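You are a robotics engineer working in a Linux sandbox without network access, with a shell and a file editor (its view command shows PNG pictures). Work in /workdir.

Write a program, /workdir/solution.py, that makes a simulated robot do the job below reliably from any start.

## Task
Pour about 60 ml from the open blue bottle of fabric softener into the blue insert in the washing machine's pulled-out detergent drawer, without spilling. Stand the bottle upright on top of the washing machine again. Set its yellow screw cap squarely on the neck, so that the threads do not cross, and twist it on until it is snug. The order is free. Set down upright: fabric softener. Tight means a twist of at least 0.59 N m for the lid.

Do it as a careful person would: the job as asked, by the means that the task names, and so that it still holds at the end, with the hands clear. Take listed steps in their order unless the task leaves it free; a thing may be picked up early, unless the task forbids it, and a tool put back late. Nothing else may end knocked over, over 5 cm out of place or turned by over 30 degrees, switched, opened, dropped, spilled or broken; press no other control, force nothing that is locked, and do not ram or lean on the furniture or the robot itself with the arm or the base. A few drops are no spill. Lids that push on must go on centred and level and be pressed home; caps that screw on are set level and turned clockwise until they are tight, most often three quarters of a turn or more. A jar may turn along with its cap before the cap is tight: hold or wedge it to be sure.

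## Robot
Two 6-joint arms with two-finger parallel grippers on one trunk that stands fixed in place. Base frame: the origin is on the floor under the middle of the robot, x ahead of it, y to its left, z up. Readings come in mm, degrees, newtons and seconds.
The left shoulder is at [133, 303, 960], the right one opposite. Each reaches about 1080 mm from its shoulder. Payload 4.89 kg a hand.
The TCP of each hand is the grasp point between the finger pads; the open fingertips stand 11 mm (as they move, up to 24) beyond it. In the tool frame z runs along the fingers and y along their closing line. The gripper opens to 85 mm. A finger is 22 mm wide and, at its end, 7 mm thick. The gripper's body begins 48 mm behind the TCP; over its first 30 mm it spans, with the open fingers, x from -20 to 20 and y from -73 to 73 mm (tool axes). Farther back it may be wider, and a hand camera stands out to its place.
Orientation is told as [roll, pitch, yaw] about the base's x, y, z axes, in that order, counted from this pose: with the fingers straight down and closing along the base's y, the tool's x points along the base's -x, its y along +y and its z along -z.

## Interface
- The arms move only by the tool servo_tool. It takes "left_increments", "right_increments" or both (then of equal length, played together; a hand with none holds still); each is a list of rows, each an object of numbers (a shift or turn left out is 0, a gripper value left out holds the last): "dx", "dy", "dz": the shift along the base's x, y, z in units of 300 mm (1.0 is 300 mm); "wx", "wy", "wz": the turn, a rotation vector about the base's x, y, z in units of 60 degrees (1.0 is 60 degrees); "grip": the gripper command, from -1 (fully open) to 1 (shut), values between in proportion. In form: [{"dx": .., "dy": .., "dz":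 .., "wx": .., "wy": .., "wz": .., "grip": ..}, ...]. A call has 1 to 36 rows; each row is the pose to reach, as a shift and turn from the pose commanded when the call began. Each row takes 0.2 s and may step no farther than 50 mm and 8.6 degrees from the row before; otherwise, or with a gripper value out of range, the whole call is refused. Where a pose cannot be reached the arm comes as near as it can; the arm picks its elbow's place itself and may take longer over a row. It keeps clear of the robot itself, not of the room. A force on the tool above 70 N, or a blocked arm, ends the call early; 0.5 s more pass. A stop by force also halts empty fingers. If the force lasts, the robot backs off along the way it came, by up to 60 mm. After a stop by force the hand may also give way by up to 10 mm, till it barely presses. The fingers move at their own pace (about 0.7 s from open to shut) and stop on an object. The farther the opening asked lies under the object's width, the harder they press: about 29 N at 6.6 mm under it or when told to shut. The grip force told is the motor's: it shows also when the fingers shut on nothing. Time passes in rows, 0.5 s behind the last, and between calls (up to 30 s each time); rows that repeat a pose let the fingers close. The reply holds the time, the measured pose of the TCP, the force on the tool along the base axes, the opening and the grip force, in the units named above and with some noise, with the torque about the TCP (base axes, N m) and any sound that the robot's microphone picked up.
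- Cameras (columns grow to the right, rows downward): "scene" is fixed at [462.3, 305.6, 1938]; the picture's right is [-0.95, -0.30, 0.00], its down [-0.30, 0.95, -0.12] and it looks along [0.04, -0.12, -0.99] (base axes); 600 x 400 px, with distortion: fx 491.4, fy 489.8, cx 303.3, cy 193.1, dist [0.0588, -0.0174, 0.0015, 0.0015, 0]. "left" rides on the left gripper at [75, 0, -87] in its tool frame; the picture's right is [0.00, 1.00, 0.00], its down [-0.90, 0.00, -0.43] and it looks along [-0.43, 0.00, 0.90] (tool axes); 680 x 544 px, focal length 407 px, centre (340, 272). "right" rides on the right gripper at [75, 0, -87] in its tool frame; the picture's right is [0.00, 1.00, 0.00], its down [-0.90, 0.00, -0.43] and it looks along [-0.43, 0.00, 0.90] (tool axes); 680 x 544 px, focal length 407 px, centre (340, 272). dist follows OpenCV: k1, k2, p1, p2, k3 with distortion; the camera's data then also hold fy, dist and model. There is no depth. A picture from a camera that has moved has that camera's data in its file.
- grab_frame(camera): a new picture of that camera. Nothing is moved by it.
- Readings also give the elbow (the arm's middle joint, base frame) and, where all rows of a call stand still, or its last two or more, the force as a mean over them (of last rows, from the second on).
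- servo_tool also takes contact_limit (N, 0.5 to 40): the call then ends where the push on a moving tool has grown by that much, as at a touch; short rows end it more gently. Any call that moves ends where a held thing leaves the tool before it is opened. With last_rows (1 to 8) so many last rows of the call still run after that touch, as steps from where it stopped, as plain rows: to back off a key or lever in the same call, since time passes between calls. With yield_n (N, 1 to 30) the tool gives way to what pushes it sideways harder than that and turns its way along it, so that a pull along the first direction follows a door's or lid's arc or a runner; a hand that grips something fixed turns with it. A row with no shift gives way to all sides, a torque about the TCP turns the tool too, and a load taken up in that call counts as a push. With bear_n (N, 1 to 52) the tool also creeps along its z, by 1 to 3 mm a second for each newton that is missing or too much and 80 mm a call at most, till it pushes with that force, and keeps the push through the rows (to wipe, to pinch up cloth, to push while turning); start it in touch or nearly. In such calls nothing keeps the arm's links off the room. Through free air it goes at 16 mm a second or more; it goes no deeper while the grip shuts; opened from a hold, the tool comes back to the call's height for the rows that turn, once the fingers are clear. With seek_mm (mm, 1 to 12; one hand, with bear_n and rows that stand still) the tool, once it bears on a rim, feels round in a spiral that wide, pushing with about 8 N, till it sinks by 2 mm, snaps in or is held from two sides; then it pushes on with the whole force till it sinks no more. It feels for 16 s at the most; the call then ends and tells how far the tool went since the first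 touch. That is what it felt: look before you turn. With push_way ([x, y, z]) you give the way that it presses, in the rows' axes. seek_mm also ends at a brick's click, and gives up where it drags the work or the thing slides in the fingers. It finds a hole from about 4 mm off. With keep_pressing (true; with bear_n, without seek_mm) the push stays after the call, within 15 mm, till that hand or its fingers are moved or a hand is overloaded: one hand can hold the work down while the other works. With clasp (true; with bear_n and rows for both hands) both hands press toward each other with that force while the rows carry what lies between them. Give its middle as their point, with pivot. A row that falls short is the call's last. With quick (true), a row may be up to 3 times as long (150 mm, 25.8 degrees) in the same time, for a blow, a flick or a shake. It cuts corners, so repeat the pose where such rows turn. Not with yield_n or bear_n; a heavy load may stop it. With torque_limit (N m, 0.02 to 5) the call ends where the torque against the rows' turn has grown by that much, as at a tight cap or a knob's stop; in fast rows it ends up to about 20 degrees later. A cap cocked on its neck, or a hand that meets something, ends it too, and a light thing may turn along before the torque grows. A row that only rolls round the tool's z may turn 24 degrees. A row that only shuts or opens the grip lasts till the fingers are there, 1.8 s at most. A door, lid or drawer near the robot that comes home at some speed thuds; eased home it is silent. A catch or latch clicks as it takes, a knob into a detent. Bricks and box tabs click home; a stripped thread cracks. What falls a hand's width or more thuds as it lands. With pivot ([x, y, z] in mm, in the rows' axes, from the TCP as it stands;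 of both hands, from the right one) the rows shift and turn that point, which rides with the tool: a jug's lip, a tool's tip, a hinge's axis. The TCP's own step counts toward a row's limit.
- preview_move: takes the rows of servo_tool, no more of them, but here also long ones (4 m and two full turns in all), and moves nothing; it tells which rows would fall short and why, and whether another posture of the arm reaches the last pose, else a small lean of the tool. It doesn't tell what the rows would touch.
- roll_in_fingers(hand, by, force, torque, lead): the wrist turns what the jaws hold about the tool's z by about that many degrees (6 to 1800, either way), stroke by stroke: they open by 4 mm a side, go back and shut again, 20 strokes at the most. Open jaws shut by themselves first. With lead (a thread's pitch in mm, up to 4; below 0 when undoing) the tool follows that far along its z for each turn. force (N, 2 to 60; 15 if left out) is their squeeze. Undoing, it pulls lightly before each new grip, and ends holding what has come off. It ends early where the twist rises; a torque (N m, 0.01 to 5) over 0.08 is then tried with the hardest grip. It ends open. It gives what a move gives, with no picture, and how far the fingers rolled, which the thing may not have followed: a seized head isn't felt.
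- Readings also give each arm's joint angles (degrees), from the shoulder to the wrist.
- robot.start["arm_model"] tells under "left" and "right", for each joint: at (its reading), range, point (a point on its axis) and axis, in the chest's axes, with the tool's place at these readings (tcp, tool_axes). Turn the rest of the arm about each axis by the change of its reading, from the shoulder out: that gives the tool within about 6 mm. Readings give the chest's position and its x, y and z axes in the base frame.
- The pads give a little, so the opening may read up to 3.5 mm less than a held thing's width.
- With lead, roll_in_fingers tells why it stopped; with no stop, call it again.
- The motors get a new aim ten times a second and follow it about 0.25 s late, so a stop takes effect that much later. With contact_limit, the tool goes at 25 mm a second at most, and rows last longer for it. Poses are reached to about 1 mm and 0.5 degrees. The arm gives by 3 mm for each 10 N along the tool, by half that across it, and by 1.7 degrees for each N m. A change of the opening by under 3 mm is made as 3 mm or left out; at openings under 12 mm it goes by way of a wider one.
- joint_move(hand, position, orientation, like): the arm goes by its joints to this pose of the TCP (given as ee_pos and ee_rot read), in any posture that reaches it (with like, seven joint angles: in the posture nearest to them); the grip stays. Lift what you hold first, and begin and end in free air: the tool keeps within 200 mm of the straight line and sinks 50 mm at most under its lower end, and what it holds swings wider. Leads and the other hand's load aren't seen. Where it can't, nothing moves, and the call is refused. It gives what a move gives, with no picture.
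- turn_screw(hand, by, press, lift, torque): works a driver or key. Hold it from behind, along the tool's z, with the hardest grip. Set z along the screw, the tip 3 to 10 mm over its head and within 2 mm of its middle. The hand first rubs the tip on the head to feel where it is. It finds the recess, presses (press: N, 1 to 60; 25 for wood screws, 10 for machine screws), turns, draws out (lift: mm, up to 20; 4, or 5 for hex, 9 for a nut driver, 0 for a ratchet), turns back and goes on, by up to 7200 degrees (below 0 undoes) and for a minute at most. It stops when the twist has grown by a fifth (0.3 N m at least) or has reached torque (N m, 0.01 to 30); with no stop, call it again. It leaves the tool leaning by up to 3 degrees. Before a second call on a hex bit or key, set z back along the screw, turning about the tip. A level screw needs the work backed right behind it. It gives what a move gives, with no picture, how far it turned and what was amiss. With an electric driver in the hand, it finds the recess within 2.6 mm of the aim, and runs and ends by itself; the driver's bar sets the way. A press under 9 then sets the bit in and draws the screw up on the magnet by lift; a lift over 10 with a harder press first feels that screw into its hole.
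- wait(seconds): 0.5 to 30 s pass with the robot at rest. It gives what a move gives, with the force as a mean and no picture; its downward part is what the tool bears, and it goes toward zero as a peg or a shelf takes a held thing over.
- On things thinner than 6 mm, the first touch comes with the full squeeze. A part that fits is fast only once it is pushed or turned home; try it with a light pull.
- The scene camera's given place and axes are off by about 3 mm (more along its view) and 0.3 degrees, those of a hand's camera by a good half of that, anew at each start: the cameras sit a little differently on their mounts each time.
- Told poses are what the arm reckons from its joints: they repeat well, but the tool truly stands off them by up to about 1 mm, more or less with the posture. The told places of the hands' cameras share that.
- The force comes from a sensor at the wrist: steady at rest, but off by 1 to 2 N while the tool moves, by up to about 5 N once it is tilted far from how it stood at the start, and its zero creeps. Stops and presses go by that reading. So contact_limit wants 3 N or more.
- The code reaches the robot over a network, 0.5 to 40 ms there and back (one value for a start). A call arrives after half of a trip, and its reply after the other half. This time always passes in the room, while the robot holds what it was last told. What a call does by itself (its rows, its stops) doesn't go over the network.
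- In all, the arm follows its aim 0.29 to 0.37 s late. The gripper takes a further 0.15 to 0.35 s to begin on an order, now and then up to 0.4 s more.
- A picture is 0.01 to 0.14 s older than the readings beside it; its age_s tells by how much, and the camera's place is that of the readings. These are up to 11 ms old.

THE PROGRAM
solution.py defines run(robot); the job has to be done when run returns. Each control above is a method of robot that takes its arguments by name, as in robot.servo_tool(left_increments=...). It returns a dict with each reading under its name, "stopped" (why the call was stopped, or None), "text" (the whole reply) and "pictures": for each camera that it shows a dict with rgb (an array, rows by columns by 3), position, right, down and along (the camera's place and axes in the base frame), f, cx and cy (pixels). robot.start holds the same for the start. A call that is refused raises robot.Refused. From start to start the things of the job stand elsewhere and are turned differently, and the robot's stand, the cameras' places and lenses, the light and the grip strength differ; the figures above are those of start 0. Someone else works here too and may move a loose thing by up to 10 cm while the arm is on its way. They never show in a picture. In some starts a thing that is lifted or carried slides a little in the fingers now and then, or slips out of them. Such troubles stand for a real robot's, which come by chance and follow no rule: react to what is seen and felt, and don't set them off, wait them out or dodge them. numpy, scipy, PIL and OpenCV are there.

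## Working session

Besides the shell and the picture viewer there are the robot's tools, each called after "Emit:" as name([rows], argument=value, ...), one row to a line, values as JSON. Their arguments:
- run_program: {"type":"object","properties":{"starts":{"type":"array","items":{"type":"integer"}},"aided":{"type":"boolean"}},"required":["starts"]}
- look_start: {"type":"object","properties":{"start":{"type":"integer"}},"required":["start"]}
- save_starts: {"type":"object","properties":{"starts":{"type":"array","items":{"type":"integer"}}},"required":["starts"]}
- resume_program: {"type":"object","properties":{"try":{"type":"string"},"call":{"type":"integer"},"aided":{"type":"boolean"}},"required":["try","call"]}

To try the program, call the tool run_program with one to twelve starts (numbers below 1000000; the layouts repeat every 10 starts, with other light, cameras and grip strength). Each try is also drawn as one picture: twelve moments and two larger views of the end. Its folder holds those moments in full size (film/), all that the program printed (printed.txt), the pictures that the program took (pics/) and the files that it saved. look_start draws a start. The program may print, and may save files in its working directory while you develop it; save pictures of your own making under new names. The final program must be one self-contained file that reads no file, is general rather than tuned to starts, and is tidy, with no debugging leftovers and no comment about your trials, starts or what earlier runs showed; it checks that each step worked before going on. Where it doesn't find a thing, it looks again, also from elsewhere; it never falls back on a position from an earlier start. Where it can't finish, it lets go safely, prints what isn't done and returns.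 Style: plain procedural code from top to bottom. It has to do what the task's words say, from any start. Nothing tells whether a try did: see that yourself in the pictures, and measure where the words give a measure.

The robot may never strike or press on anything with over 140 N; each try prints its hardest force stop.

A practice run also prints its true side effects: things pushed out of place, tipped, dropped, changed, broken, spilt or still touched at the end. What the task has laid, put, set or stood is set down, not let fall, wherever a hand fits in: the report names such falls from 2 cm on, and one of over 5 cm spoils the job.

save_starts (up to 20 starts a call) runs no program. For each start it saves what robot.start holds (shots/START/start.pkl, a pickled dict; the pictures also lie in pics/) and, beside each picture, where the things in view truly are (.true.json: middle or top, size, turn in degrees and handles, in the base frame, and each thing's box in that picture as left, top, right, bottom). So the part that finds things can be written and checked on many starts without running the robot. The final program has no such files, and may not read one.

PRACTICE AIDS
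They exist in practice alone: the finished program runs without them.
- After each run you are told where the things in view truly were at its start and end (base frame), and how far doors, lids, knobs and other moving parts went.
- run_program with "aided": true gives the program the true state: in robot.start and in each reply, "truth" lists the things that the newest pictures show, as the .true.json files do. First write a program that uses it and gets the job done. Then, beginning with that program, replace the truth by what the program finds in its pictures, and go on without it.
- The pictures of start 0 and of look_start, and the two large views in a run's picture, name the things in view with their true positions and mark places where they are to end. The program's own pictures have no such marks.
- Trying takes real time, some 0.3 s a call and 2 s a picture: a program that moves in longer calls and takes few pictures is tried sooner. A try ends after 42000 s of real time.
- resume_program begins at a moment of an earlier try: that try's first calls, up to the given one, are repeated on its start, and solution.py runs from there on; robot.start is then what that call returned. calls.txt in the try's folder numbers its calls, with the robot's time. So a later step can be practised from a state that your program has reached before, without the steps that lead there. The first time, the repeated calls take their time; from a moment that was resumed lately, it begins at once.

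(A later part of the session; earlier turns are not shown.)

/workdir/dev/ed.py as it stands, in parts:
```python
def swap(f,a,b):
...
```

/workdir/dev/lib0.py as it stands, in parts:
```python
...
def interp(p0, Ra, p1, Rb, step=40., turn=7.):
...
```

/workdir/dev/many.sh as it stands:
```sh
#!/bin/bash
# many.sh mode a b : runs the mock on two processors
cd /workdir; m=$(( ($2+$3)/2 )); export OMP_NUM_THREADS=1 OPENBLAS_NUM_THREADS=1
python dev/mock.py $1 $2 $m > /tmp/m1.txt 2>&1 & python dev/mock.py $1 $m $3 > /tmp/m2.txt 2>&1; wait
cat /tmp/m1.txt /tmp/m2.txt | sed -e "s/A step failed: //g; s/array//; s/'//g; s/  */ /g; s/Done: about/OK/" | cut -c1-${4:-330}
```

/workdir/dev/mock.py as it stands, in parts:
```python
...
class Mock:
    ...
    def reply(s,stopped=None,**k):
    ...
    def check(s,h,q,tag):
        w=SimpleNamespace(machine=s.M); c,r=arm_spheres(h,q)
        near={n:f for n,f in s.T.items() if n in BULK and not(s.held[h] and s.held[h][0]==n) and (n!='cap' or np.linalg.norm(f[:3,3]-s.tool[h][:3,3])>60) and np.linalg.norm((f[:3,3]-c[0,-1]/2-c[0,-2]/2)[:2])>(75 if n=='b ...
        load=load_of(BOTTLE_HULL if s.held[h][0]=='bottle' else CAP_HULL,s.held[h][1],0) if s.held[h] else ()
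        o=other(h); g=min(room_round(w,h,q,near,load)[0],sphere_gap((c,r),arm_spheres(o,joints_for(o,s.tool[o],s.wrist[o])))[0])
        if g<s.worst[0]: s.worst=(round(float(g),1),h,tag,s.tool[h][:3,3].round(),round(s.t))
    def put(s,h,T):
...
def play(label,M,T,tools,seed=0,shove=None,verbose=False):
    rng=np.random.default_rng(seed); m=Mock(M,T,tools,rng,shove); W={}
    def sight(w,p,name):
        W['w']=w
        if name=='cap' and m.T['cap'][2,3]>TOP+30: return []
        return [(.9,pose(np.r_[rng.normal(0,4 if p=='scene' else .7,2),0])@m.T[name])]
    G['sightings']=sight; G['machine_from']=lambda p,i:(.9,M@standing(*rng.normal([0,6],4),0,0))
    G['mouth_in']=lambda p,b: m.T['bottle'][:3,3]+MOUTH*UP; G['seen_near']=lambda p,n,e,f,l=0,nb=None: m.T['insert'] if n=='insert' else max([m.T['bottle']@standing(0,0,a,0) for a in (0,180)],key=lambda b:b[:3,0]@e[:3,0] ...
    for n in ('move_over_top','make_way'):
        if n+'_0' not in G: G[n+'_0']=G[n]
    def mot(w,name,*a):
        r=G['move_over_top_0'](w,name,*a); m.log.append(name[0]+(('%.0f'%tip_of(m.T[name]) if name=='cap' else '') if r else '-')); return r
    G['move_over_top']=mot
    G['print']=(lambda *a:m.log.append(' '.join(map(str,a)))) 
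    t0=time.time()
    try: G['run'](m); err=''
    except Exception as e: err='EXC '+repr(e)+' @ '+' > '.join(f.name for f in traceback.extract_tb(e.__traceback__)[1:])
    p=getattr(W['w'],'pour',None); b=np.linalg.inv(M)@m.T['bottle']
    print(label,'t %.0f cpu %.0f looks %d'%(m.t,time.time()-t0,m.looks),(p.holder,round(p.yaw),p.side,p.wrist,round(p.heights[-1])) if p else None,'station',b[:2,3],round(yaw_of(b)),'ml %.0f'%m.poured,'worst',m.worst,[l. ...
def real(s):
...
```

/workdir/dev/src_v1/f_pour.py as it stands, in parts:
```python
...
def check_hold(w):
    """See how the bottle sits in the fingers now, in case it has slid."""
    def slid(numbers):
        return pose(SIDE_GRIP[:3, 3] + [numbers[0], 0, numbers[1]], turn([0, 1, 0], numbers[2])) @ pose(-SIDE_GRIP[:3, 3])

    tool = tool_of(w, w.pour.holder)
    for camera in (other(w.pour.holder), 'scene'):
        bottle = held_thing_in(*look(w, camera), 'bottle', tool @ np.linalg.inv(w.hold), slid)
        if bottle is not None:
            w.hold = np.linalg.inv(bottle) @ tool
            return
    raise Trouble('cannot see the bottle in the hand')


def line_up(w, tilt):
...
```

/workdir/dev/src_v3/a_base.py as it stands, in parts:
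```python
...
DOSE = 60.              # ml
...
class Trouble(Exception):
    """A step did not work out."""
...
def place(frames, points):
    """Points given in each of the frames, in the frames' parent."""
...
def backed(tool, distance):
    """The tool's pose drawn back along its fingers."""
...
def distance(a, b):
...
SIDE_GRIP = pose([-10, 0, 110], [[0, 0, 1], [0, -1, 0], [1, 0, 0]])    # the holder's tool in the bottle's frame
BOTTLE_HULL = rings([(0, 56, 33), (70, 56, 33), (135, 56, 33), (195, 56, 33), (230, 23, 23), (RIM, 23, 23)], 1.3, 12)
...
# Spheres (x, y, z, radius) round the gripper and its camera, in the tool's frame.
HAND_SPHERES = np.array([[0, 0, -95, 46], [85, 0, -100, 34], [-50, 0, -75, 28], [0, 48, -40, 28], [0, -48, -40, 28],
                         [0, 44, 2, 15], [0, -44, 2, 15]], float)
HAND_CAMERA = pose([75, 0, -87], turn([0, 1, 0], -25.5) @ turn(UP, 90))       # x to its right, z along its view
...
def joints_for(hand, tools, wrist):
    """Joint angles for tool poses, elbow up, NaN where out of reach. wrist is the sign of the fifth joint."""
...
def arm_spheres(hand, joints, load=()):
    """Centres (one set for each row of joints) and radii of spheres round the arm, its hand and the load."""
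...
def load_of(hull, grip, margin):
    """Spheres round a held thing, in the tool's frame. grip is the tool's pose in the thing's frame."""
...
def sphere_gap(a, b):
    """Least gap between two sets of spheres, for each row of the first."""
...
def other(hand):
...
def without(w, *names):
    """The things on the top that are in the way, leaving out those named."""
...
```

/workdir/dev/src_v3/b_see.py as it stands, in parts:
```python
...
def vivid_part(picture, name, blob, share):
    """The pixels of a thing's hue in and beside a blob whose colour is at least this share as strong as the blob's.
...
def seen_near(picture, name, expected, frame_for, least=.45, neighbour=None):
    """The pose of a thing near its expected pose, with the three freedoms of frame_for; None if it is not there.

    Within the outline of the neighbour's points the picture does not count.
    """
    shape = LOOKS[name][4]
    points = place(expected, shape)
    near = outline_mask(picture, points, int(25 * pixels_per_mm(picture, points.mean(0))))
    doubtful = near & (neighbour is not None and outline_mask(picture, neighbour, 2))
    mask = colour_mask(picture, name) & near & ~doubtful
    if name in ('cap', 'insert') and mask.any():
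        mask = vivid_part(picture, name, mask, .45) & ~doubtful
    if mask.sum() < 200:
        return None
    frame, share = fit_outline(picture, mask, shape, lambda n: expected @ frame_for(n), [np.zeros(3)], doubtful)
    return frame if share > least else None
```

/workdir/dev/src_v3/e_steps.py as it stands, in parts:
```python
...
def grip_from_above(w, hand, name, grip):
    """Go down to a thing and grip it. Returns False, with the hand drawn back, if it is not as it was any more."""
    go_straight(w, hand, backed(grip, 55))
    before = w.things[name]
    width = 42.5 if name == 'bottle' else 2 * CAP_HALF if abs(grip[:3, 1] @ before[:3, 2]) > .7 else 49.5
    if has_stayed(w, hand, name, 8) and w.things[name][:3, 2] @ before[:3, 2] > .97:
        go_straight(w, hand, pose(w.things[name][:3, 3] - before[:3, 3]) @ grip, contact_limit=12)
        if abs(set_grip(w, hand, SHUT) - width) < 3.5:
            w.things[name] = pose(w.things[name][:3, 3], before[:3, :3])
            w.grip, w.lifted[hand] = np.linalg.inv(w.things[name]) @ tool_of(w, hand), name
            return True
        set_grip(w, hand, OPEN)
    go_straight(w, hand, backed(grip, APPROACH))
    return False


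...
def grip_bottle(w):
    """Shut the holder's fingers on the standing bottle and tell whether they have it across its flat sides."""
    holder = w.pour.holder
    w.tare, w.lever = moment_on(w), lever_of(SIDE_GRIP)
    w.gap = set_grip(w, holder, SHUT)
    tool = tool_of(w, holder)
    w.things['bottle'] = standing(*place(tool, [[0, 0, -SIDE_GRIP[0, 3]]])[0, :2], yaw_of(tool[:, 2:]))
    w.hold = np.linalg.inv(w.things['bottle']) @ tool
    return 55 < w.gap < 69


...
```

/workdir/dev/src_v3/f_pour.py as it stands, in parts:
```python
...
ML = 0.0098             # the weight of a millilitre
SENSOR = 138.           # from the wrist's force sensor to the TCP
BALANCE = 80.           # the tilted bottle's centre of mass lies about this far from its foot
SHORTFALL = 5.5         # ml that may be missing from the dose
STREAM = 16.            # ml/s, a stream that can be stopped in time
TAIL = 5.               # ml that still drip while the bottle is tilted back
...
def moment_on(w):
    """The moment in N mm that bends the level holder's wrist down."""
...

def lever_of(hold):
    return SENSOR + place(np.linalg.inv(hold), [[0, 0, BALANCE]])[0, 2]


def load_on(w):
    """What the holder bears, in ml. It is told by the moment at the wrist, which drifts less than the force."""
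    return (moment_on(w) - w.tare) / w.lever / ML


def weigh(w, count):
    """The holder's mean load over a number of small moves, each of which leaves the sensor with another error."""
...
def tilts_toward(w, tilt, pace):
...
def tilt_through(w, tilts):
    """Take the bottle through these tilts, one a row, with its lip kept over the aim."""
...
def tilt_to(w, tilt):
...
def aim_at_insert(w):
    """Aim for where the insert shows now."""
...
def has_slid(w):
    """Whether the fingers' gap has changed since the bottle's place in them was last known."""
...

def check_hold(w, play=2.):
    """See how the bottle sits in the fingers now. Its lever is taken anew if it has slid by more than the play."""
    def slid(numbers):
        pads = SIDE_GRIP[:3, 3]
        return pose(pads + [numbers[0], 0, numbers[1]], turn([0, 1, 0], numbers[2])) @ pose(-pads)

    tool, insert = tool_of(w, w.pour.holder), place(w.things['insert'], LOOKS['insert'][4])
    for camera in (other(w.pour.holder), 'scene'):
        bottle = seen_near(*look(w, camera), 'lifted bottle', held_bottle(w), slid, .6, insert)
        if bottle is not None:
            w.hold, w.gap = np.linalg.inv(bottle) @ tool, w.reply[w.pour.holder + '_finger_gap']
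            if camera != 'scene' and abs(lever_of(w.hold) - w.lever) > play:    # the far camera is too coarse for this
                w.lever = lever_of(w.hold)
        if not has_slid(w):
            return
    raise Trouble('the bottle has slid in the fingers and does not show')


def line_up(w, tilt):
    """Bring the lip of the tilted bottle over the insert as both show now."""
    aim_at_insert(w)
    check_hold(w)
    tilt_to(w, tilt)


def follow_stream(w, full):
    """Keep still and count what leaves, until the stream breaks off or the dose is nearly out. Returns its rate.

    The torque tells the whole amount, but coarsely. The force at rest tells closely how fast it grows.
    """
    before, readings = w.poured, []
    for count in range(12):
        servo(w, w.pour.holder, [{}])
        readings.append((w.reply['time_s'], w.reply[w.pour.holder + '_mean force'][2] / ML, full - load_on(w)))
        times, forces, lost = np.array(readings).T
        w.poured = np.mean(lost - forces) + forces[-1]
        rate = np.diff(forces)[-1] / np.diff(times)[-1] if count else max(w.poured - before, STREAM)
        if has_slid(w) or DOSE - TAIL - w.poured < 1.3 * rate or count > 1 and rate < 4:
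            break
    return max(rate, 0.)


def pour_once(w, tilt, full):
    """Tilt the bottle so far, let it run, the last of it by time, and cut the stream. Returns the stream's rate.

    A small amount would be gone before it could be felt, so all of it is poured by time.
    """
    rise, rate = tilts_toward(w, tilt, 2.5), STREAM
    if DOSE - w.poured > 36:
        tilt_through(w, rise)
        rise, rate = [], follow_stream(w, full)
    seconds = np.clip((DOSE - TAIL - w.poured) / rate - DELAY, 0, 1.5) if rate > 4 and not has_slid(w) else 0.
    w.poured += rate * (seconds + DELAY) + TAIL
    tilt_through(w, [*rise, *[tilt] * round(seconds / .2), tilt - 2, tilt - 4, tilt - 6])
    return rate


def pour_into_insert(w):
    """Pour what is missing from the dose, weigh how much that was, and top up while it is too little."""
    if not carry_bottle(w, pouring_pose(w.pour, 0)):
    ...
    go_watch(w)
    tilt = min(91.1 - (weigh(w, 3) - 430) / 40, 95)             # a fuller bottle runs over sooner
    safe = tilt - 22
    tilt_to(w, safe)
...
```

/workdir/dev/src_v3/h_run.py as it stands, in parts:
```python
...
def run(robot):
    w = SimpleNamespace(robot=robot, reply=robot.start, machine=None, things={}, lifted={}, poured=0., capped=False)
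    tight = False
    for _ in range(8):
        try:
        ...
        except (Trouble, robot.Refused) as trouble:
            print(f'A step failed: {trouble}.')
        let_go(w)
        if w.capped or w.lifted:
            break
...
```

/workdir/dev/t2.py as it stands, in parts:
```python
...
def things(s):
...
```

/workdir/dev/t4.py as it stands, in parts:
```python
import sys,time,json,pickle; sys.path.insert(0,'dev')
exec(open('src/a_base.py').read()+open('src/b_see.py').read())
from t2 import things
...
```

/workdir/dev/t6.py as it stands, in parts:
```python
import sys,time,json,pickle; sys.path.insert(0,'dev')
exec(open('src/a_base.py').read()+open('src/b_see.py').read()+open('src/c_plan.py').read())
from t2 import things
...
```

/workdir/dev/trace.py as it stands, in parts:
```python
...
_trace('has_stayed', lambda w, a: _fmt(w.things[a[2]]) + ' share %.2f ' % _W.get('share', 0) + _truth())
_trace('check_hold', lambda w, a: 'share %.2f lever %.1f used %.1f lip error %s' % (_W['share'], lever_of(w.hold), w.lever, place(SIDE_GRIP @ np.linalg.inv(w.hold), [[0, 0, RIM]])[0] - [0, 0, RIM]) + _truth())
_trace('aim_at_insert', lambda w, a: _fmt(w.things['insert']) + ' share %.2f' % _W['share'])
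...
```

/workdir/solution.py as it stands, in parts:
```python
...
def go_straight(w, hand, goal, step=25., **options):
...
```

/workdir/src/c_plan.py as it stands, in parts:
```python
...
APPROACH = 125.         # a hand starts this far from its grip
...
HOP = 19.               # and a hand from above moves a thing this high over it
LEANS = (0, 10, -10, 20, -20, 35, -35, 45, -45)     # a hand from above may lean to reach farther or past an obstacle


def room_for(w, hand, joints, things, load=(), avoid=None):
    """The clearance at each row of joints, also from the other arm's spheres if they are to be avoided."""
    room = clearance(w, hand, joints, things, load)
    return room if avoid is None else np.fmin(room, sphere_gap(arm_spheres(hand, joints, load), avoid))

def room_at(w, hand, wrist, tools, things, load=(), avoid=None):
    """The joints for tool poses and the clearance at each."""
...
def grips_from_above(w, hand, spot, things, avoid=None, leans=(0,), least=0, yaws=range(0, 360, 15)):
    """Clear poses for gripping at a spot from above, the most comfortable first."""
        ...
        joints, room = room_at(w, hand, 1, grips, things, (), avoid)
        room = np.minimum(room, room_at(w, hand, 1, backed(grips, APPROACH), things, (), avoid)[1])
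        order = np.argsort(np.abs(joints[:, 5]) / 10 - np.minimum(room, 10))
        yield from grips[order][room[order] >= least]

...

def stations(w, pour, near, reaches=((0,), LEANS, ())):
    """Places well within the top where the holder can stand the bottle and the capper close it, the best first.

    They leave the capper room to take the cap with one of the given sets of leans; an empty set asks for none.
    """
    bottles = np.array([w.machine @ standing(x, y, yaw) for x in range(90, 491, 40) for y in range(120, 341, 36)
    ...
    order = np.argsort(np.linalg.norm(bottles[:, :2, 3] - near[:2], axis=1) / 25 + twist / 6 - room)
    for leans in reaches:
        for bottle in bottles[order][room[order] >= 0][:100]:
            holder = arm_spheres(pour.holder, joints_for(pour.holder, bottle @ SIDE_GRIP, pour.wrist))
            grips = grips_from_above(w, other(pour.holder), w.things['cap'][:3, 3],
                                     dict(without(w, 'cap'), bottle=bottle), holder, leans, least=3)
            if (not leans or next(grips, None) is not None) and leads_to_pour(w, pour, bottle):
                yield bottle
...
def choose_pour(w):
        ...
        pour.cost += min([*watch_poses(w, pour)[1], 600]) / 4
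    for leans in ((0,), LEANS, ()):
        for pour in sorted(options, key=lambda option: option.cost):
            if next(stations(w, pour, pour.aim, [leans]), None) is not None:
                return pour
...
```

View /tmp/a.png

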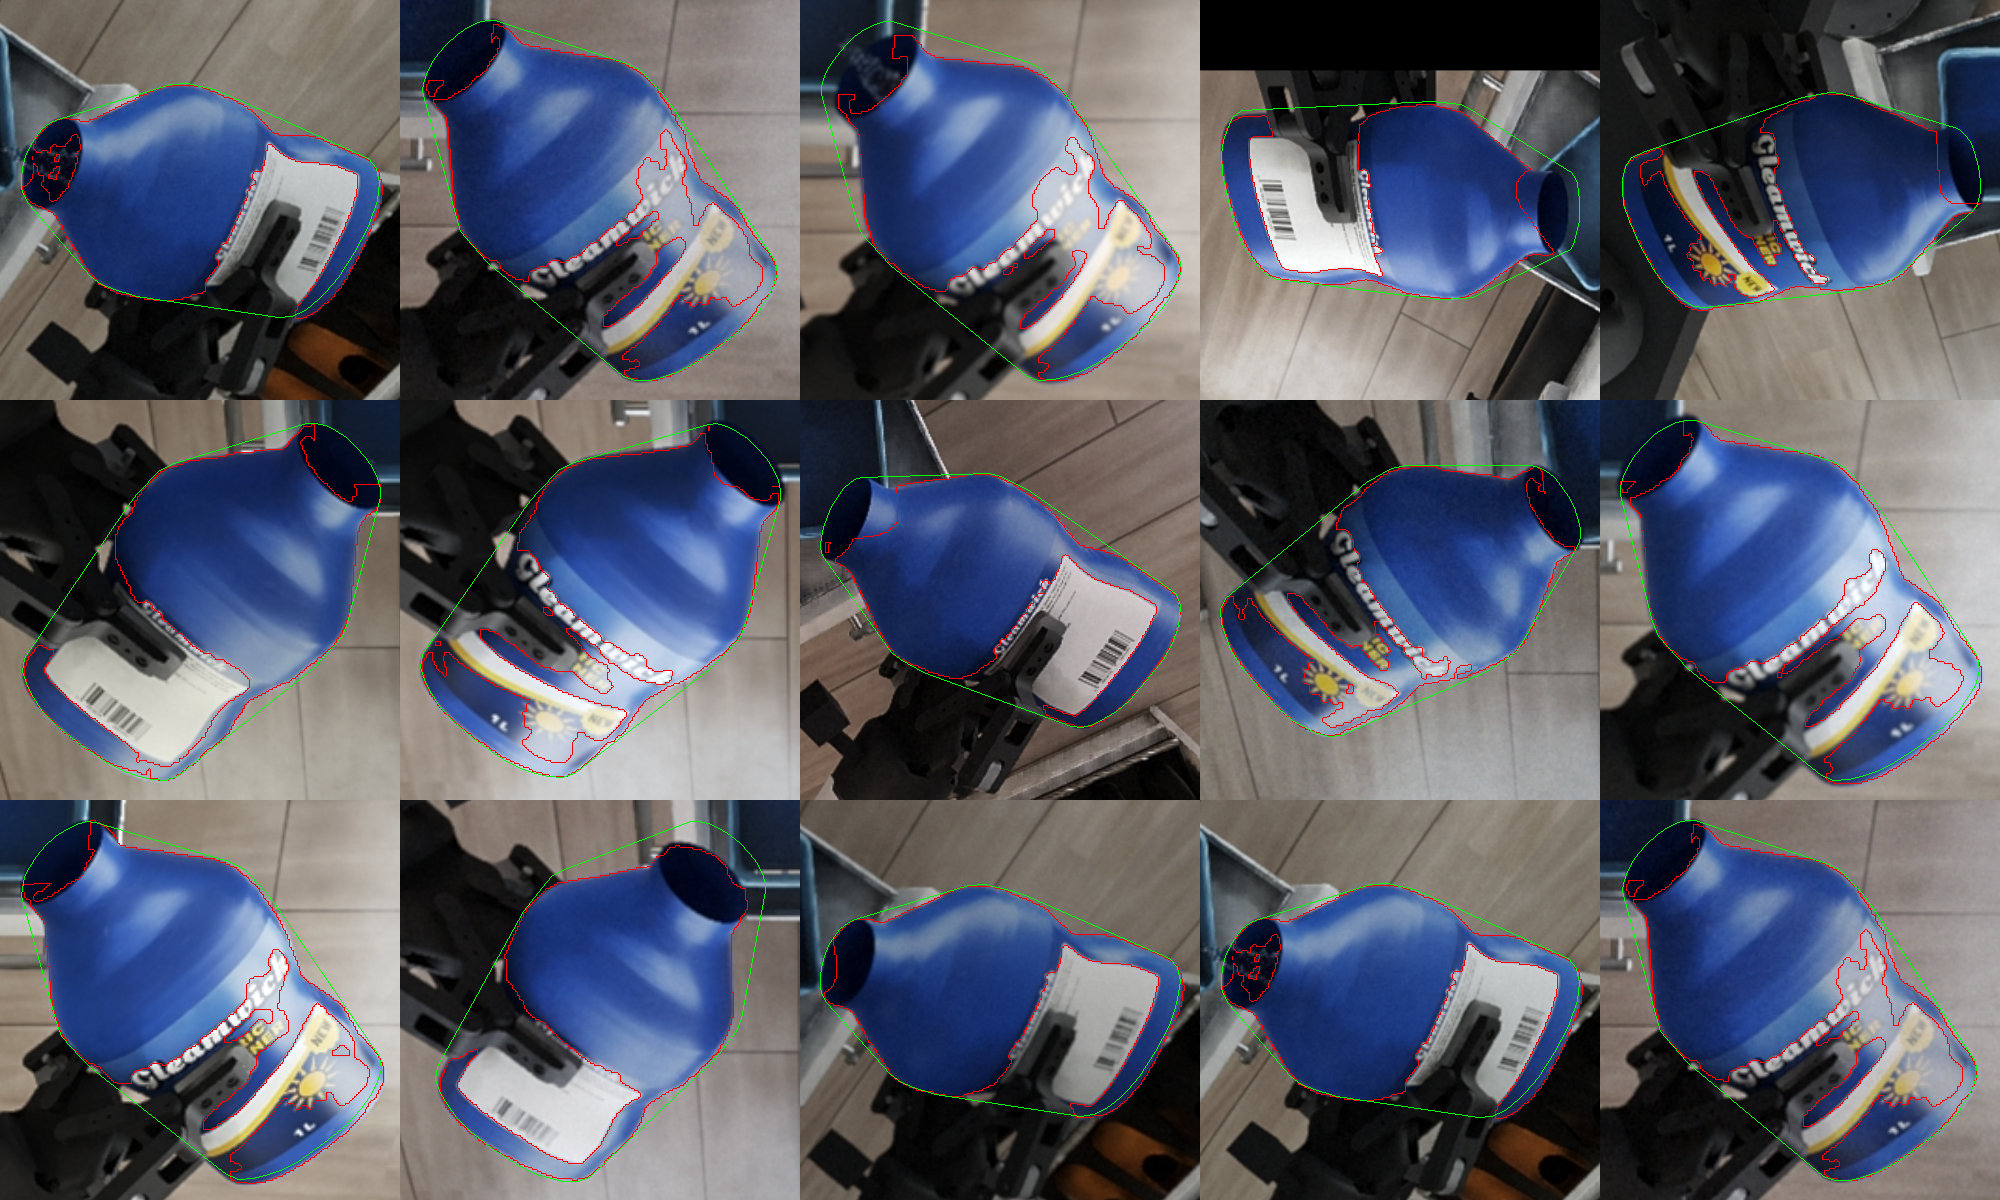

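```bash
cd /workdir; grep -h "step failed" runs/035_start53/printed.txt | sort | uniq -c | cut -c1-300; python - <<'E'
import sys; sys.path.insert(0,'dev')
from ed import swap
swap('src/b_see.py','''    if name in ('cap', 'insert') and mask.any():
        mask = vivid_part(picture, name, mask, .45) & ~doubtful
''','''    if mask.any():
        mask = vivid_part(picture, name, mask, .32 if name == 'lifted bottle' else .45) & ~doubtful
''')
swap('src/a_base.py','''HAND_SPHERES = np.array([[0, 0, -95, 46], [85, 0, -100, 34], [-50, 0, -75, 28], [0, 48, -40, 28], [0, -48, -40, 28],
                         [0, 44, 2, 15], [0, -44, 2, 15]], float)''','''HAND_SPHERES = np.array([[0, 0, -95, 46], [85, 0, -100, 34], [-50, 0, -75, 28], [0, 46, -66, 30], [0, -46, -66, 30],
                         [0, 48, -40, 28], [0, -48, -40, 28], [0, 44, 2, 15], [0, -44, 2, 15]], float)''')
swap('src/c_plan.py','''# a hand from above may lean to reach farther or past an obstacle
''','''# a hand from above may lean to reach farther or past an obstacle
# What a grip on the cap should be like, from the best to the least: its leans (none: no grip) and the room to spare.
DEMANDS = (((0,), 18), ((0,), 5), (LEANS, 5), ((), 0))
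''')
swap('src/c_plan.py','''np.fmin(room, sphere_gap(arm_spheres(hand, joints, load), avoid))''','''np.fmin(room, sphere_gap(arm_spheres(hand, joints, load), avoid) - w.caution)''')
swap('src/c_plan.py','''        room = np.minimum(room, room_at(w, hand, 1, backed(grips, APPROACH), things, (), avoid)[1])
        order = np.argsort(np.abs(joints[:, 5]) / 10 - np.minimum(room, 10))
''','''        for back in (30, 60, 90, APPROACH):
            room = np.minimum(room, room_at(w, hand, 1, backed(grips, back), things, (), avoid)[1])
        order = np.argsort(np.abs(joints[:, 5]) / 20 - np.minimum(room, 15))
''')
swap('src/c_plan.py','''def stations(w, pour, near, reaches=((0,), LEANS, ())):''','''def stations(w, pour, near, demands=DEMANDS):''')
swap('src/c_plan.py','''    They leave the capper room to take the cap with one of the given sets of leans; an empty set asks for none.
''','''    Beside the holder and the bottle they leave the capper a grip on the cap that meets one of the demands.
''')
swap('src/c_plan.py','''    for leans in reaches:
        for bottle in bottles[order][room[order] >= 0][:100]:
            holder = arm_spheres(pour.holder, joints_for(pour.holder, bottle @ SIDE_GRIP, pour.wrist))
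            grips = grips_from_above(w, other(pour.holder), w.things['cap'][:3, 3],
                                     dict(without(w, 'cap'), bottle=bottle), holder, leans, least=3)
''','''    for leans, spare in demands:
        for bottle in bottles[order][room[order] >= 0][:100]:
            centres, radii = arm_spheres(pour.holder, joints_for(pour.holder, bottle @ SIDE_GRIP, pour.wrist),
                                         load_of(BOTTLE_HULL, SIDE_GRIP, 5))
            grips = grips_from_above(w, other(pour.holder), w.things['cap'][:3, 3],
                                     dict(without(w, 'cap'), bottle=bottle), (centres, radii + spare), leans, least=3)
''')
swap('src/c_plan.py','''    for leans in ((0,), LEANS, ()):
        for pour in sorted(options, key=lambda option: option.cost):
            if next(stations(w, pour, pour.aim, [leans]), None) is not None:''','''    for demand in DEMANDS[1:]:
        for pour in sorted(options, key=lambda option: option.cost):
            if next(stations(w, pour, pour.aim, [demand]), None) is not None:''')
swap('src/e_steps.py','''    go_straight(w, hand, backed(grip, 55))
''','''    go_straight(w, hand, backed(grip, 55), contact_limit=12)
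''')
swap('src/e_steps.py','''w.tare, w.lever = moment_on(w), lever_of(SIDE_GRIP)''','''w.tare, w.balance = moment_on(w), balance_in(SIDE_GRIP)''')
swap('src/f_pour.py','SHORTFALL = 5.5 ','SHORTFALL = 4.5 ')
swap('src/f_pour.py','''def lever_of(hold):
    return SENSOR + place(np.linalg.inv(hold), [[0, 0, BALANCE]])[0, 2]
''','''def balance_in(hold):
    """The bottle's centre of mass in the frame of the holder's tool."""
    return place(np.linalg.inv(hold), [[0, 0, BALANCE]])[0]
''')
swap('src/f_pour.py','/ w.lever / ML','/ (SENSOR + w.balance[2]) / ML')
swap('src/f_pour.py','''def check_hold(w, play=2.):
    """See how the bottle sits in the fingers now. Its lever is taken anew if it has slid by more than the play."""''','''def check_hold(w, play=1.5):
    """See how the bottle sits in the fingers now. A shift by more than the play, or one that is felt, is a slide."""''')
swap('src/f_pour.py','''            w.hold, w.gap = np.linalg.inv(bottle) @ tool, w.reply[w.pour.holder + '_finger_gap']
            if camera != 'scene' and abs(lever_of(w.hold) - w.lever) > play:    # the far camera is too coarse for this
                w.lever = lever_of(w.hold)
''','''            w.hold = np.linalg.inv(bottle) @ tool
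            balance = w.balance if camera == 'scene' else balance_in(w.hold)    # the far camera is too coarse for this
            if has_slid(w) or np.linalg.norm((balance - w.balance) / [2, 1, 1]) > play:
                w.balance, w.gap, w.slides = balance, w.reply[w.pour.holder + '_finger_gap'], w.slides + 1
''')
swap('src/f_pour.py','''def line_up(w, tilt):
    """Bring the lip of the tilted bottle over the insert as both show now."""
    aim_at_insert(w)
    check_hold(w)
    tilt_to(w, tilt)
''','''def weigh_tilted(w, count):
    """Weigh the tilted bottle, and again if it has slid in the fingers meanwhile."""
    for _ in range(3):
        slides, load = w.slides, weigh(w, count)
        check_hold(w)
        if w.slides == slides:
            break
    return load
''')
swap('src/f_pour.py','''def follow_stream(w, full):
    """Keep still and count what leaves, until the stream breaks off or the dose is nearly out. Returns its rate.''','''def follow_stream(w, full, goal):
    """Keep still and count what leaves, until the stream breaks off or the goal is nearly out. Returns its rate.''')
swap('src/f_pour.py','if has_slid(w) or DOSE - TAIL - w.poured','if has_slid(w) or goal - TAIL - w.poured')
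swap('src/f_pour.py','''    A small amount would be gone before it could be felt, so all of it is poured by time.
    """
    rise, rate = tilts_toward(w, tilt, 2.5), STREAM
    if DOSE - w.poured > 36:
        tilt_through(w, rise)
        rise, rate = [], follow_stream(w, full)
    seconds = np.clip((DOSE - TAIL''','''    The goal is a little under the dose, since nothing can be taken back.
    A small amount would be gone before it could be felt, so all of it is poured by time.
    """
    rise, rate, goal = tilts_toward(w, tilt, 2.5), STREAM, DOSE - .15 * (DOSE - w.poured - 10)
    if DOSE - w.poured > 38:
        tilt_through(w, rise)
        rise, rate = [], follow_stream(w, full, goal)
    seconds = np.clip((goal - TAIL''')
s=open('src/f_pour.py').read(); i=s.index("    tilt = min(91.1")
s=s[:i]+'''    tilt = min(90.9 - (weigh(w, 3) + w.poured - 430) / 40, 95)      # a fuller bottle runs over sooner
    safe = tilt - 22
    tilt_to(w, safe)
    aim_at_insert(w)
    check_hold(w)
    tilt_to(w, safe)
    check_hold(w, play=0)
    full = weigh_tilted(w, 18) + w.poured
    for _ in range(16):
        if distance(w.hold, SIDE_GRIP) > 25:
            raise Trouble('the bottle has slid too far in the fingers')
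        before, slides = w.poured, w.slides
        aim_at_insert(w)
        tilt_to(w, safe)
        rate = pour_once(w, tilt, full)
        meant = max(w.poured - before, TAIL)
        tilt_to(w, safe)
        check_hold(w)
        w.poured = full - weigh_tilted(w, 14)
        if w.poured > DOSE - SHORTFALL:
            return
        # The weaker the stream was and the more is missing, the farther next time. A slide may have tipped the bottle.
        rate *= (w.poured - before) / meant
        tilt += np.clip(1.2 - rate / 10, -.3, np.interp(DOSE - w.poured, [8, 30], [.35, 1.1]))
        tilt -= .6 * (w.slides > slides)
    raise Trouble('too little comes out of the bottle')


'''
open('src/f_pour.py','w').write(s)
swap('src/h_run.py','''things={}, lifted={}, poured=0., capped=False)''','''things={}, lifted={},
                        poured=0., slides=0, caution=0., capped=False)''')
swap('src/h_run.py','''            print(f'A step failed: {trouble}.')
''','''            print(f'A step failed: {trouble}.')
            w.caution += 6 * ('other arm' in str(trouble))      # keep the arms farther apart from now on
''')
swap('dev/trace.py',"lever_of(w.hold), w.lever, place","SENSOR + balance_in(w.hold)[2], SENSOR + w.balance[2], w.slides, place")
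swap('dev/trace.py',"used %.1f lip","used %.1f slides %d lip")
swap('dev/mock.py',"        if g<s.worst[0]:","        a,b=(c,r),arm_spheres(o,joints_for(o,s.tool[o],s.wrist[o])); hh=min(sphere_gap((a[0][:,17:],a[1][17:]),b)[0],sphere_gap(a,(b[0][:,17:],b[1][17:]))[0])\n        if s.t>3: s.hh=min(getattr(s,'hh',(999,0)),(round(hh),round(s.t)))\n        if g<s.worst[0] and s.t>3:")
swap('dev/mock.py',"'worst',m.worst,","'hands',m.hh,'worst',m.worst,")
E
./build.sh; awk 'length>120{print FNR": "$0}' solution.py; tail -4 src/f_pour.py | cat -A | tail -4;  dev/many.sh real 0 40 260
```

```text
      1 A step failed: row 1 steps farther than a row can; nothing moved.
1505 solution.py
        tilt -= .6 * (w.slides > slides)$
    raise Trouble('too little comes out of the bottle')$
$
$
0 t 352 cpu 7 looks 33 (right, 30, 1, -1, 884) station [214. 195.] -150 ml 57 hands (7, 33) worst (-0.0, right, servo, ([552., 262., 960.]), 348) [b, OK 57 ml] 
1 t 332 cpu 7 looks 31 (right, 45, 1, -1, 868) station [212. 199.] 45 ml 57 hands (25, 10) worst (-0.0, right, servo, ([552., 264., 960.]), 328) [OK 57 ml] 
2 t 441 cpu 17 looks 41 (right, 30, 1, -1, 868) station [333. 127.] 60 ml 58 hands (9, 334) worst (-12.0, right, servo, ([504., 216., 960.]), 339) [c-, cannot stand the cap upright within reach., c0, OK 58 ml] 
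3 t 349 cpu 6 looks 33 (right, 30, 1, -1, 868) station [209. 195.] -150 ml 59 hands (48, 258) worst (-0.0, right, servo, ([597., 262., 960.]), 345) [b, OK 58 ml] 
4 t 335 cpu 6 looks 30 (right, 30, 1, -1, 868) station [211. 192.] 30 ml 58 hands (54, 34) worst (-0.0, right, servo, ([599., 259., 960.]), 331) [b, OK 58 ml] 
5 t 323 cpu 7 looks 30 (right, 45, 1, -1, 868) station [207. 201.] -135 ml 58 hands (27, 232) worst (-0.0, right, servo, ([547., 266., 960.]), 319) [b, OK 57 ml] 
6 t 355 cpu 6 looks 33 (right, 30, 1, -1, 868) station [216. 199.] 30 ml 57 hands (7, 30) worst (-10.6, right, servo, ([ 573., -127., 877.]), 198) [b, OK 57 ml] 
7 t 362 cpu 6 looks 33 (left, -45, 1, -1, 884) station [295. 196.] -180 ml 57 hands (31, 35) worst (-0.0, left, servo, ([637., -45., 960.]), 358) [b, OK 57 ml] 
8 t 348 cpu 5 looks 33 (right, 150, -1, 1, 884) station [ 94. 130.] -30 ml 58 hands (-3, 278) worst (-2.6, right, servo, ([ 323., -115., 890.]), 115) [b, OK 58 ml] 
9 t 325 cpu 7 looks 30 (right, 45, 1, -1, 868) station [211. 196.] -135 ml 58 hands (23, 234) worst (-8.2, right, servo, ([ 552., -119., 876.]), 150) [b, OK 58 ml] 
10 t 332 cpu 6 looks 30 (right, 15, 1, -1, 868) station [213. 200.] -150 ml 58 hands (16, 33) worst (-8.1, right, servo, ([ 505., -138., 876.]), 149) [b, OK 58 ml] 
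11 t 331 cpu 6 looks 31 (right, 45, 1, -1, 868) station [210. 201.] 45 ml 59 hands (25, 11) worst (-0.0, right, servo, ([550., 266., 960.]), 328) [OK 58 ml] 
12 t 362 cpu 15 looks 33 (right, 15, 1, -1, 876) station [205. 162.] 30 ml 59 hands (19, 10) worst (-1.2, right, servo, ([ 485., -144., 884.]), 74) [c0, OK 58 ml] 
13 t 330 cpu 6 looks 30 (right, 30, 1, -1, 868) station [210. 196.] -150 ml 59 hands (49, 238) worst (-0.0, right, servo, ([598., 263., 960.]), 326) [b, OK 59 ml] 
14 t 329 cpu 7 looks 30 (right, 45, 1, -1, 868) station [212. 202.] 45 ml 59 hands (27, 237) worst (-6.0, right, servo, ([ 612., -123., 877.]), 205) [b, OK 59 ml] 
15 t 326 cpu 7 looks 31 (right, 45, 1, -1, 868) station [213. 192.] 45 ml 61 hands (28, 235) worst (-0.0, right, servo, ([553., 257., 960.]), 323) [OK 60 ml] 
16 t 353 cpu 7 looks 33 (right, 30, 1, -1, 884) station [209. 192.] 30 ml 57 hands (60, 257) worst (-0.0, right, servo, ([597., 259., 960.]), 350) [b, OK 57 ml] 
17 t 338 cpu 6 looks 30 (left, -45, 1, -1, 876) station [287. 197.] -180 ml 59 hands (50, 323) worst (-1.6, left, servo, ([ 205., -210., 885.]), 98) [b, OK 59 ml] 
18 t 344 cpu 6 looks 33 (right, 150, -1, 1, 884) station [ 92. 132.] -30 ml 58 hands (-2, 274) worst (-2.4, left, servo, ([ 638., 209., 1063.]), 274) [b, OK 58 ml] 
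19 t 354 cpu 7 looks 33 (right, 45, 1, -1, 868) station [208. 201.] 45 ml 58 hands (21, 31) worst (-0.0, right, servo, ([548., 265., 960.]), 351) [b, OK 58 ml] 
20 t 354 cpu 6 looks 34 (right, 60, 1, -1, 868) station [206. 194.] -120 ml 58 hands (15, 36) worst (-5.7, right, servo, ([601., -72., 876.]), 231) [b, OK 58 ml] 
21 t 332 cpu 7 looks 32 (right, 45, 1, -1, 868) station [206. 197.] 45 ml 60 hands (11, 13) worst (-0.0, right, servo, ([546., 262., 960.]), 329) [OK 60 ml] 
22 t 328 cpu 7 looks 31 (right, 30, 1, -1, 868) station [215. 197.] 30 ml 58 hands (45, 235) worst (-6.6, right, servo, ([ 526., -132., 877.]), 148) [OK 58 ml] 
23 t 348 cpu 6 looks 34 (right, 45, 1, -1, 868) station [212. 165.] -135 ml 56 hands (37, 258) worst (-2.9, right, servo, ([ 636., -126., 876.]), 115) [b, OK 56 ml] 
24 t 358 cpu 6 looks 34 (right, 45, 1, -1, 868) station [205. 202.] -135 ml 58 hands (13, 33) worst (-5.6, right, servo, ([ 612., -124., 877.]), 177) [b, OK 58 ml] 
25 t 352 cpu 7 looks 34 (right, 45, 1, -1, 868) station [208. 207.] -135 ml 58 hands (26, 261) worst (-0.0, right, servo, ([548., 272., 960.]), 348) [b, OK 58 ml] 
26 t 346 cpu 6 looks 34 (right, 15, 1, -1, 868) station [209. 167.] 30 ml 57 hands (28, 255) worst (-5.8, right, servo, ([ 532., -141., 876.]), 194) [b, OK 57 ml] 
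27 t 364 cpu 6 looks 34 (left, -45, 1, -1, 884) station [254. 196.] -180 ml 60 hands (30, 37) worst (-0.0, left, servo, ([608., -16., 960.]), 360) [b, OK 60 ml] 
28 t 330 cpu 5 looks 31 (right, 150, -1, 1, 884) station [ 85. 128.] -30 ml 59 hands (0, 260) worst (-1.2, right, servo, ([ 322., -115., 891.]), 175) [b, OK 59 ml] 
29 t 349 cpu 7 looks 34 (right, 30, 1, -1, 868) station [210. 200.] -150 ml 59 hands (32, 258) worst (-0.0, right, servo, ([548., 267., 960.]), 345) [b, OK 58 ml] 
30 t 356 cpu 6 looks 34 (right, 15, 1, -1, 868) station [216. 198.] -150 ml 59 hands (53, 34) worst (-9.1, right, servo, ([ 503., -138., 874.]), 98) [b, OK 58 ml] 
31 t 345 cpu 7 looks 31 (right, 45, 1, -1, 868) station [211. 203.] 45 ml 59 hands (25, 11) worst (-0.0, right, servo, ([551., 268., 960.]), 341) [c0, OK 58 ml] 
32 t 454 cpu 20 looks 42 (right, 15, 1, -1, 876) station [371. 117.] 60 ml 59 hands (4, 346) worst (-12.0, right, servo, ([555., 213., 960.]), 352) [c-, cannot stand the cap upright within reach., c0, OK 58 ml] 
33 t 353 cpu 6 looks 33 (right, 45, 1, -1, 868) station [212. 169.] -135 ml 58 hands (57, 344) worst (-3.9, right, servo, ([ 625., -126., 876.]), 173) [b, OK 58 ml] 
34 t 357 cpu 6 looks 33 (right, 30, 1, -1, 868) station [211. 199.] 30 ml 58 hands (35, 35) worst (-0.0, right, servo, ([600., 266., 960.]), 354) [b, OK 58 ml] 
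35 t 332 cpu 6 looks 32 (right, 45, 1, -1, 868) station [210. 200.] 45 ml 58 hands (34, 237) worst (-0.0, right, servo, ([550., 265., 960.]), 328) [OK 58 ml] 
36 t 383 cpu 8 looks 36 (right, 15, 1, -1, 876) station [210. 194.] 30 ml 58 hands (62, 291) worst (-1.3, right, servo, ([ 532., -142., 885.]), 90) [b, c0, OK 58 ml] 
37 t 363 cpu 6 looks 34 (left, -45, 1, -1, 868) station [284. 200.] -180 ml 60 hands (51, 348) worst (-7.2, left, servo, ([ 205., -209., 877.]), 125) [b, OK 60 ml] 
38 t 367 cpu 6 looks 36 (right, 150, -1, 1, 884) station [ 94. 126.] -30 ml 58 hands (-2, 297) worst (-2.4, left, servo, ([ 630., 188., 1103.]), 297) [b, c0, OK 57 ml] 
39 t 356 cpu 7 looks 34 (right, 45, 1, -1, 868) station [218. 196.] 45 ml 57 hands (32, 260) worst (-0.4, right, servo, ([ 561., -130., 876.]), 174) [b, OK 57 ml] 
```

```bash
cd /workdir; cat > dev/one.py <<'E'
import sys; sys.path.insert(0,'dev')
from mock import *
import copy
for L in map(int,sys.argv[2:]):
  a=real(L)
  for k in range(int(sys.argv[1])): play((L,k),*copy.deepcopy(a),seed=100+k)
E
export OMP_NUM_THREADS=1 OPENBLAS_NUM_THREADS=1; (python dev/one.py 10 2 > /tmp/m1.txt & python dev/one.py 6 12 8 > /tmp/m2.txt; wait); cat /tmp/m1.txt /tmp/m2.txt | sed -e "s/A step failed: //g; s/array//; s/'//g; s/  */ /g; s/Done: about/OK/" | cut -c1-260; time dev/many.sh fake 0 36 300 | grep -v "hands ([0-9].*\[\(b, \)*\(c0, \)\?OK"
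```

```text
(2, 0) t 309 cpu 6 looks 28 (right, 30, 1, -1, 868) station [213. 201.] 30 ml 59 hands (14, 11) worst (-5.5, right, servo, ([ 526., -132., 875.]), 129) [OK 59 ml] 
(2, 1) t 502 cpu 19 looks 48 (right, 30, 1, -1, 868) station [334. 129.] 60 ml 59 hands (4, 336) worst (-6.1, left, servo, ([ 619., 268., 1116.]), 292) [c-, cannot stand the cap upright within reach., c0, c-, cannot stand the cap upright within reach., c0, OK 
(2, 2) t 441 cpu 17 looks 41 (right, 15, 1, -1, 876) station [335. 119.] 45 ml 58 hands (16, 364) worst (-12.0, right, servo, ([507., 208., 960.]), 340) [c-, cannot stand the cap upright within reach., c0, OK 59 ml] 
(2, 3) t 340 cpu 7 looks 31 (right, 15, 1, -1, 876) station [208. 190.] 30 ml 58 hands (52, 11) worst (-2.4, left, servo, ([804., 215., 886.]), 264) [OK 58 ml] 
(2, 4) t 324 cpu 15 looks 30 (right, 30, 1, -1, 868) station [169. 161.] 30 ml 59 hands (64, 210) worst (-5.1, right, servo, ([ 526., -132., 875.]), 153) [c0, OK 59 ml] 
(2, 5) t 338 cpu 6 looks 31 (right, 15, 1, -1, 868) station [213. 204.] 30 ml 57 hands (53, 11) worst (-4.0, left, servo, ([804., 217., 878.]), 264) [OK 57 ml] 
(2, 6) t 324 cpu 14 looks 30 (right, 15, 1, -1, 868) station [209. 161.] 30 ml 58 hands (34, 214) worst (-2.6, right, servo, ([ 488., -145., 874.]), 124) [c0, OK 58 ml] 
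(2, 7) t 410 cpu 16 looks 41 (right, 15, 1, -1, 868) station [336. 124.] 45 ml 57 hands (16, 333) worst (-12.0, right, servo, ([518., 219., 960.]), 310) [c-, cannot stand the cap upright within reach., c0, OK 57 ml] 
(2, 8) t 337 cpu 15 looks 30 (right, 30, 1, -1, 876) station [289. 165.] 30 ml 59 hands (10, 11) worst (-0.9, right, servo, ([ 526., -132., 883.]), 129) [c0, OK 59 ml] 
(2, 9) t 348 cpu 15 looks 33 (right, 15, 1, -1, 868) station [210. 161.] 30 ml 57 hands (35, 238) worst (-4.2, right, servo, ([ 486., -146., 877.]), 124) [c0, OK 57 ml] 
(12, 0) t 309 cpu 15 looks 28 (right, 15, 1, -1, 868) station [253. 201.] 30 ml 59 hands (21, 216) worst (-4.2, right, servo, ([ 486., -143., 875.]), 74) [OK 59 ml] 
(12, 1) t 505 cpu 20 looks 48 (right, 15, 1, -1, 868) station [334. 129.] 60 ml 59 hands (4, 340) worst (-6.1, left, servo, ([ 619., 268., 1116.]), 295) [c-, cannot stand the cap upright within reach., c0, c-, cannot stand the cap upright within reach., c0, OK
(12, 2) t 426 cpu 17 looks 41 (right, 30, 1, -1, 884) station [255. 155.] 30 ml 58 hands (13, 313) worst (-2.3, right, servo, ([ 498., 235., 1068.]), 271) [c-, cannot stand the cap upright within reach., c0, OK 59 ml] 
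(12, 3) t 418 cpu 16 looks 41 (right, 45, -1, -1, 892) station [366. 117.] 60 ml 58 hands (1, 249) worst (-12.0, right, servo, ([572., 199., 960.]), 319) [c-, cannot stand the cap upright within reach., c0, OK 58 ml] 
(12, 4) t 327 cpu 15 looks 30 (right, 15, 1, -1, 868) station [169. 125.] 30 ml 59 hands (23, 10) worst (-6.5, right, servo, ([ 486., -143., 876.]), 183) [c0, OK 59 ml] 
(12, 5) t 341 cpu 6 looks 31 (right, 15, 1, -1, 868) station [213. 204.] 30 ml 57 hands (23, 10) worst (-3.9, left, servo, ([808., 220., 878.]), 265) [OK 57 ml] 
(8, 0) t 323 cpu 5 looks 30 (right, 150, -1, 1, 884) station [ 93. 129.] -30 ml 59 hands (-1, 254) worst (-1.5, left, servo, ([ 616., 205., 1076.]), 254) [b, OK 59 ml] 
(8, 1) t 324 cpu 5 looks 30 (right, 150, -1, 1, 884) station [ 94. 129.] -30 ml 58 hands (-1, 254) worst (-1.6, right, servo, ([ 323., -115., 891.]), 143) [b, OK 58 ml] 
(8, 2) t 346 cpu 5 looks 33 (right, 150, -1, 1, 892) station [ 95. 118.] -30 ml 58 hands (4, 276) worst (-0.0, right, servo, ([400., 185., 960.]), 343) [b, OK 58 ml] 
(8, 3) t 346 cpu 6 looks 33 (right, 150, -1, 1, 892) station [ 88. 118.] -30 ml 58 hands (5, 276) worst (-0.0, right, servo, ([393., 185., 960.]), 342) [b, OK 58 ml] 
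(8, 4) t 323 cpu 5 looks 30 (right, 150, -1, 1, 884) station [ 89. 125.] -30 ml 59 hands (0, 254) worst (-1.0, right, servo, ([ 322., -117., 891.]), 169) [b, OK 59 ml] 
(8, 5) t 348 cpu 5 looks 33 (right, 150, -1, 1, 884) station [ 93. 132.] -30 ml 56 hands (8, 279) worst (-2.1, right, servo, ([ 322., -113., 891.]), 141) [b, OK 57 ml] 
(2, (-347, -72, 0)) t 347 cpu 7 looks 33 (right, 30, 1, -1, 868) station [213. 199.] 30 ml 58 hands (-1, 28) worst (-1.4, right, joint, ([ 202., 267., 1272.]), 28) [b, OK 58 ml] 
(4, (-447, -72, 0)) t 394 cpu 19 looks 40 (right, 45, 1, -1, 892) station [290. 120.] 75 ml 58 hands (17, 317) worst (-12.0, right, servo, ([605., 206., 960.]), 291) [b, c-, cannot stand the cap upright within reach., c0, OK 58 ml] 
(16, (-447, -72, 0)) t 443 cpu 21 looks 44 (right, 30, 1, -1, 884) station [169. 157.] 30 ml 57 hands (4, 328) worst (-2.8, right, servo, ([620., 128., 897.]), 334) [b, c-, cannot stand the cap upright within reach., c0, OK 57 ml] 
(24, (-247, -72, 0)) t 365 cpu 5 looks 36 (right, 150, -1, 1, 868) station [125. 130.] 150 ml 58 hands (-1, 295) worst (-1.5, left, servo, ([ 604., 192., 1042.]), 295) [b, c0, OK 58 ml] 
(25, (-297, -72, 0)) t 376 cpu 6 looks 36 (right, 150, -1, 1, 868) station [ 88. 135.] 150 ml 58 hands (-2, 307) worst (-2.2, left, servo, ([ 624., 197., 1103.]), 307) [b, c0, OK 58 ml] 
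real	2m20.341s
user	3m46.441s
sys	0m19.235s
```

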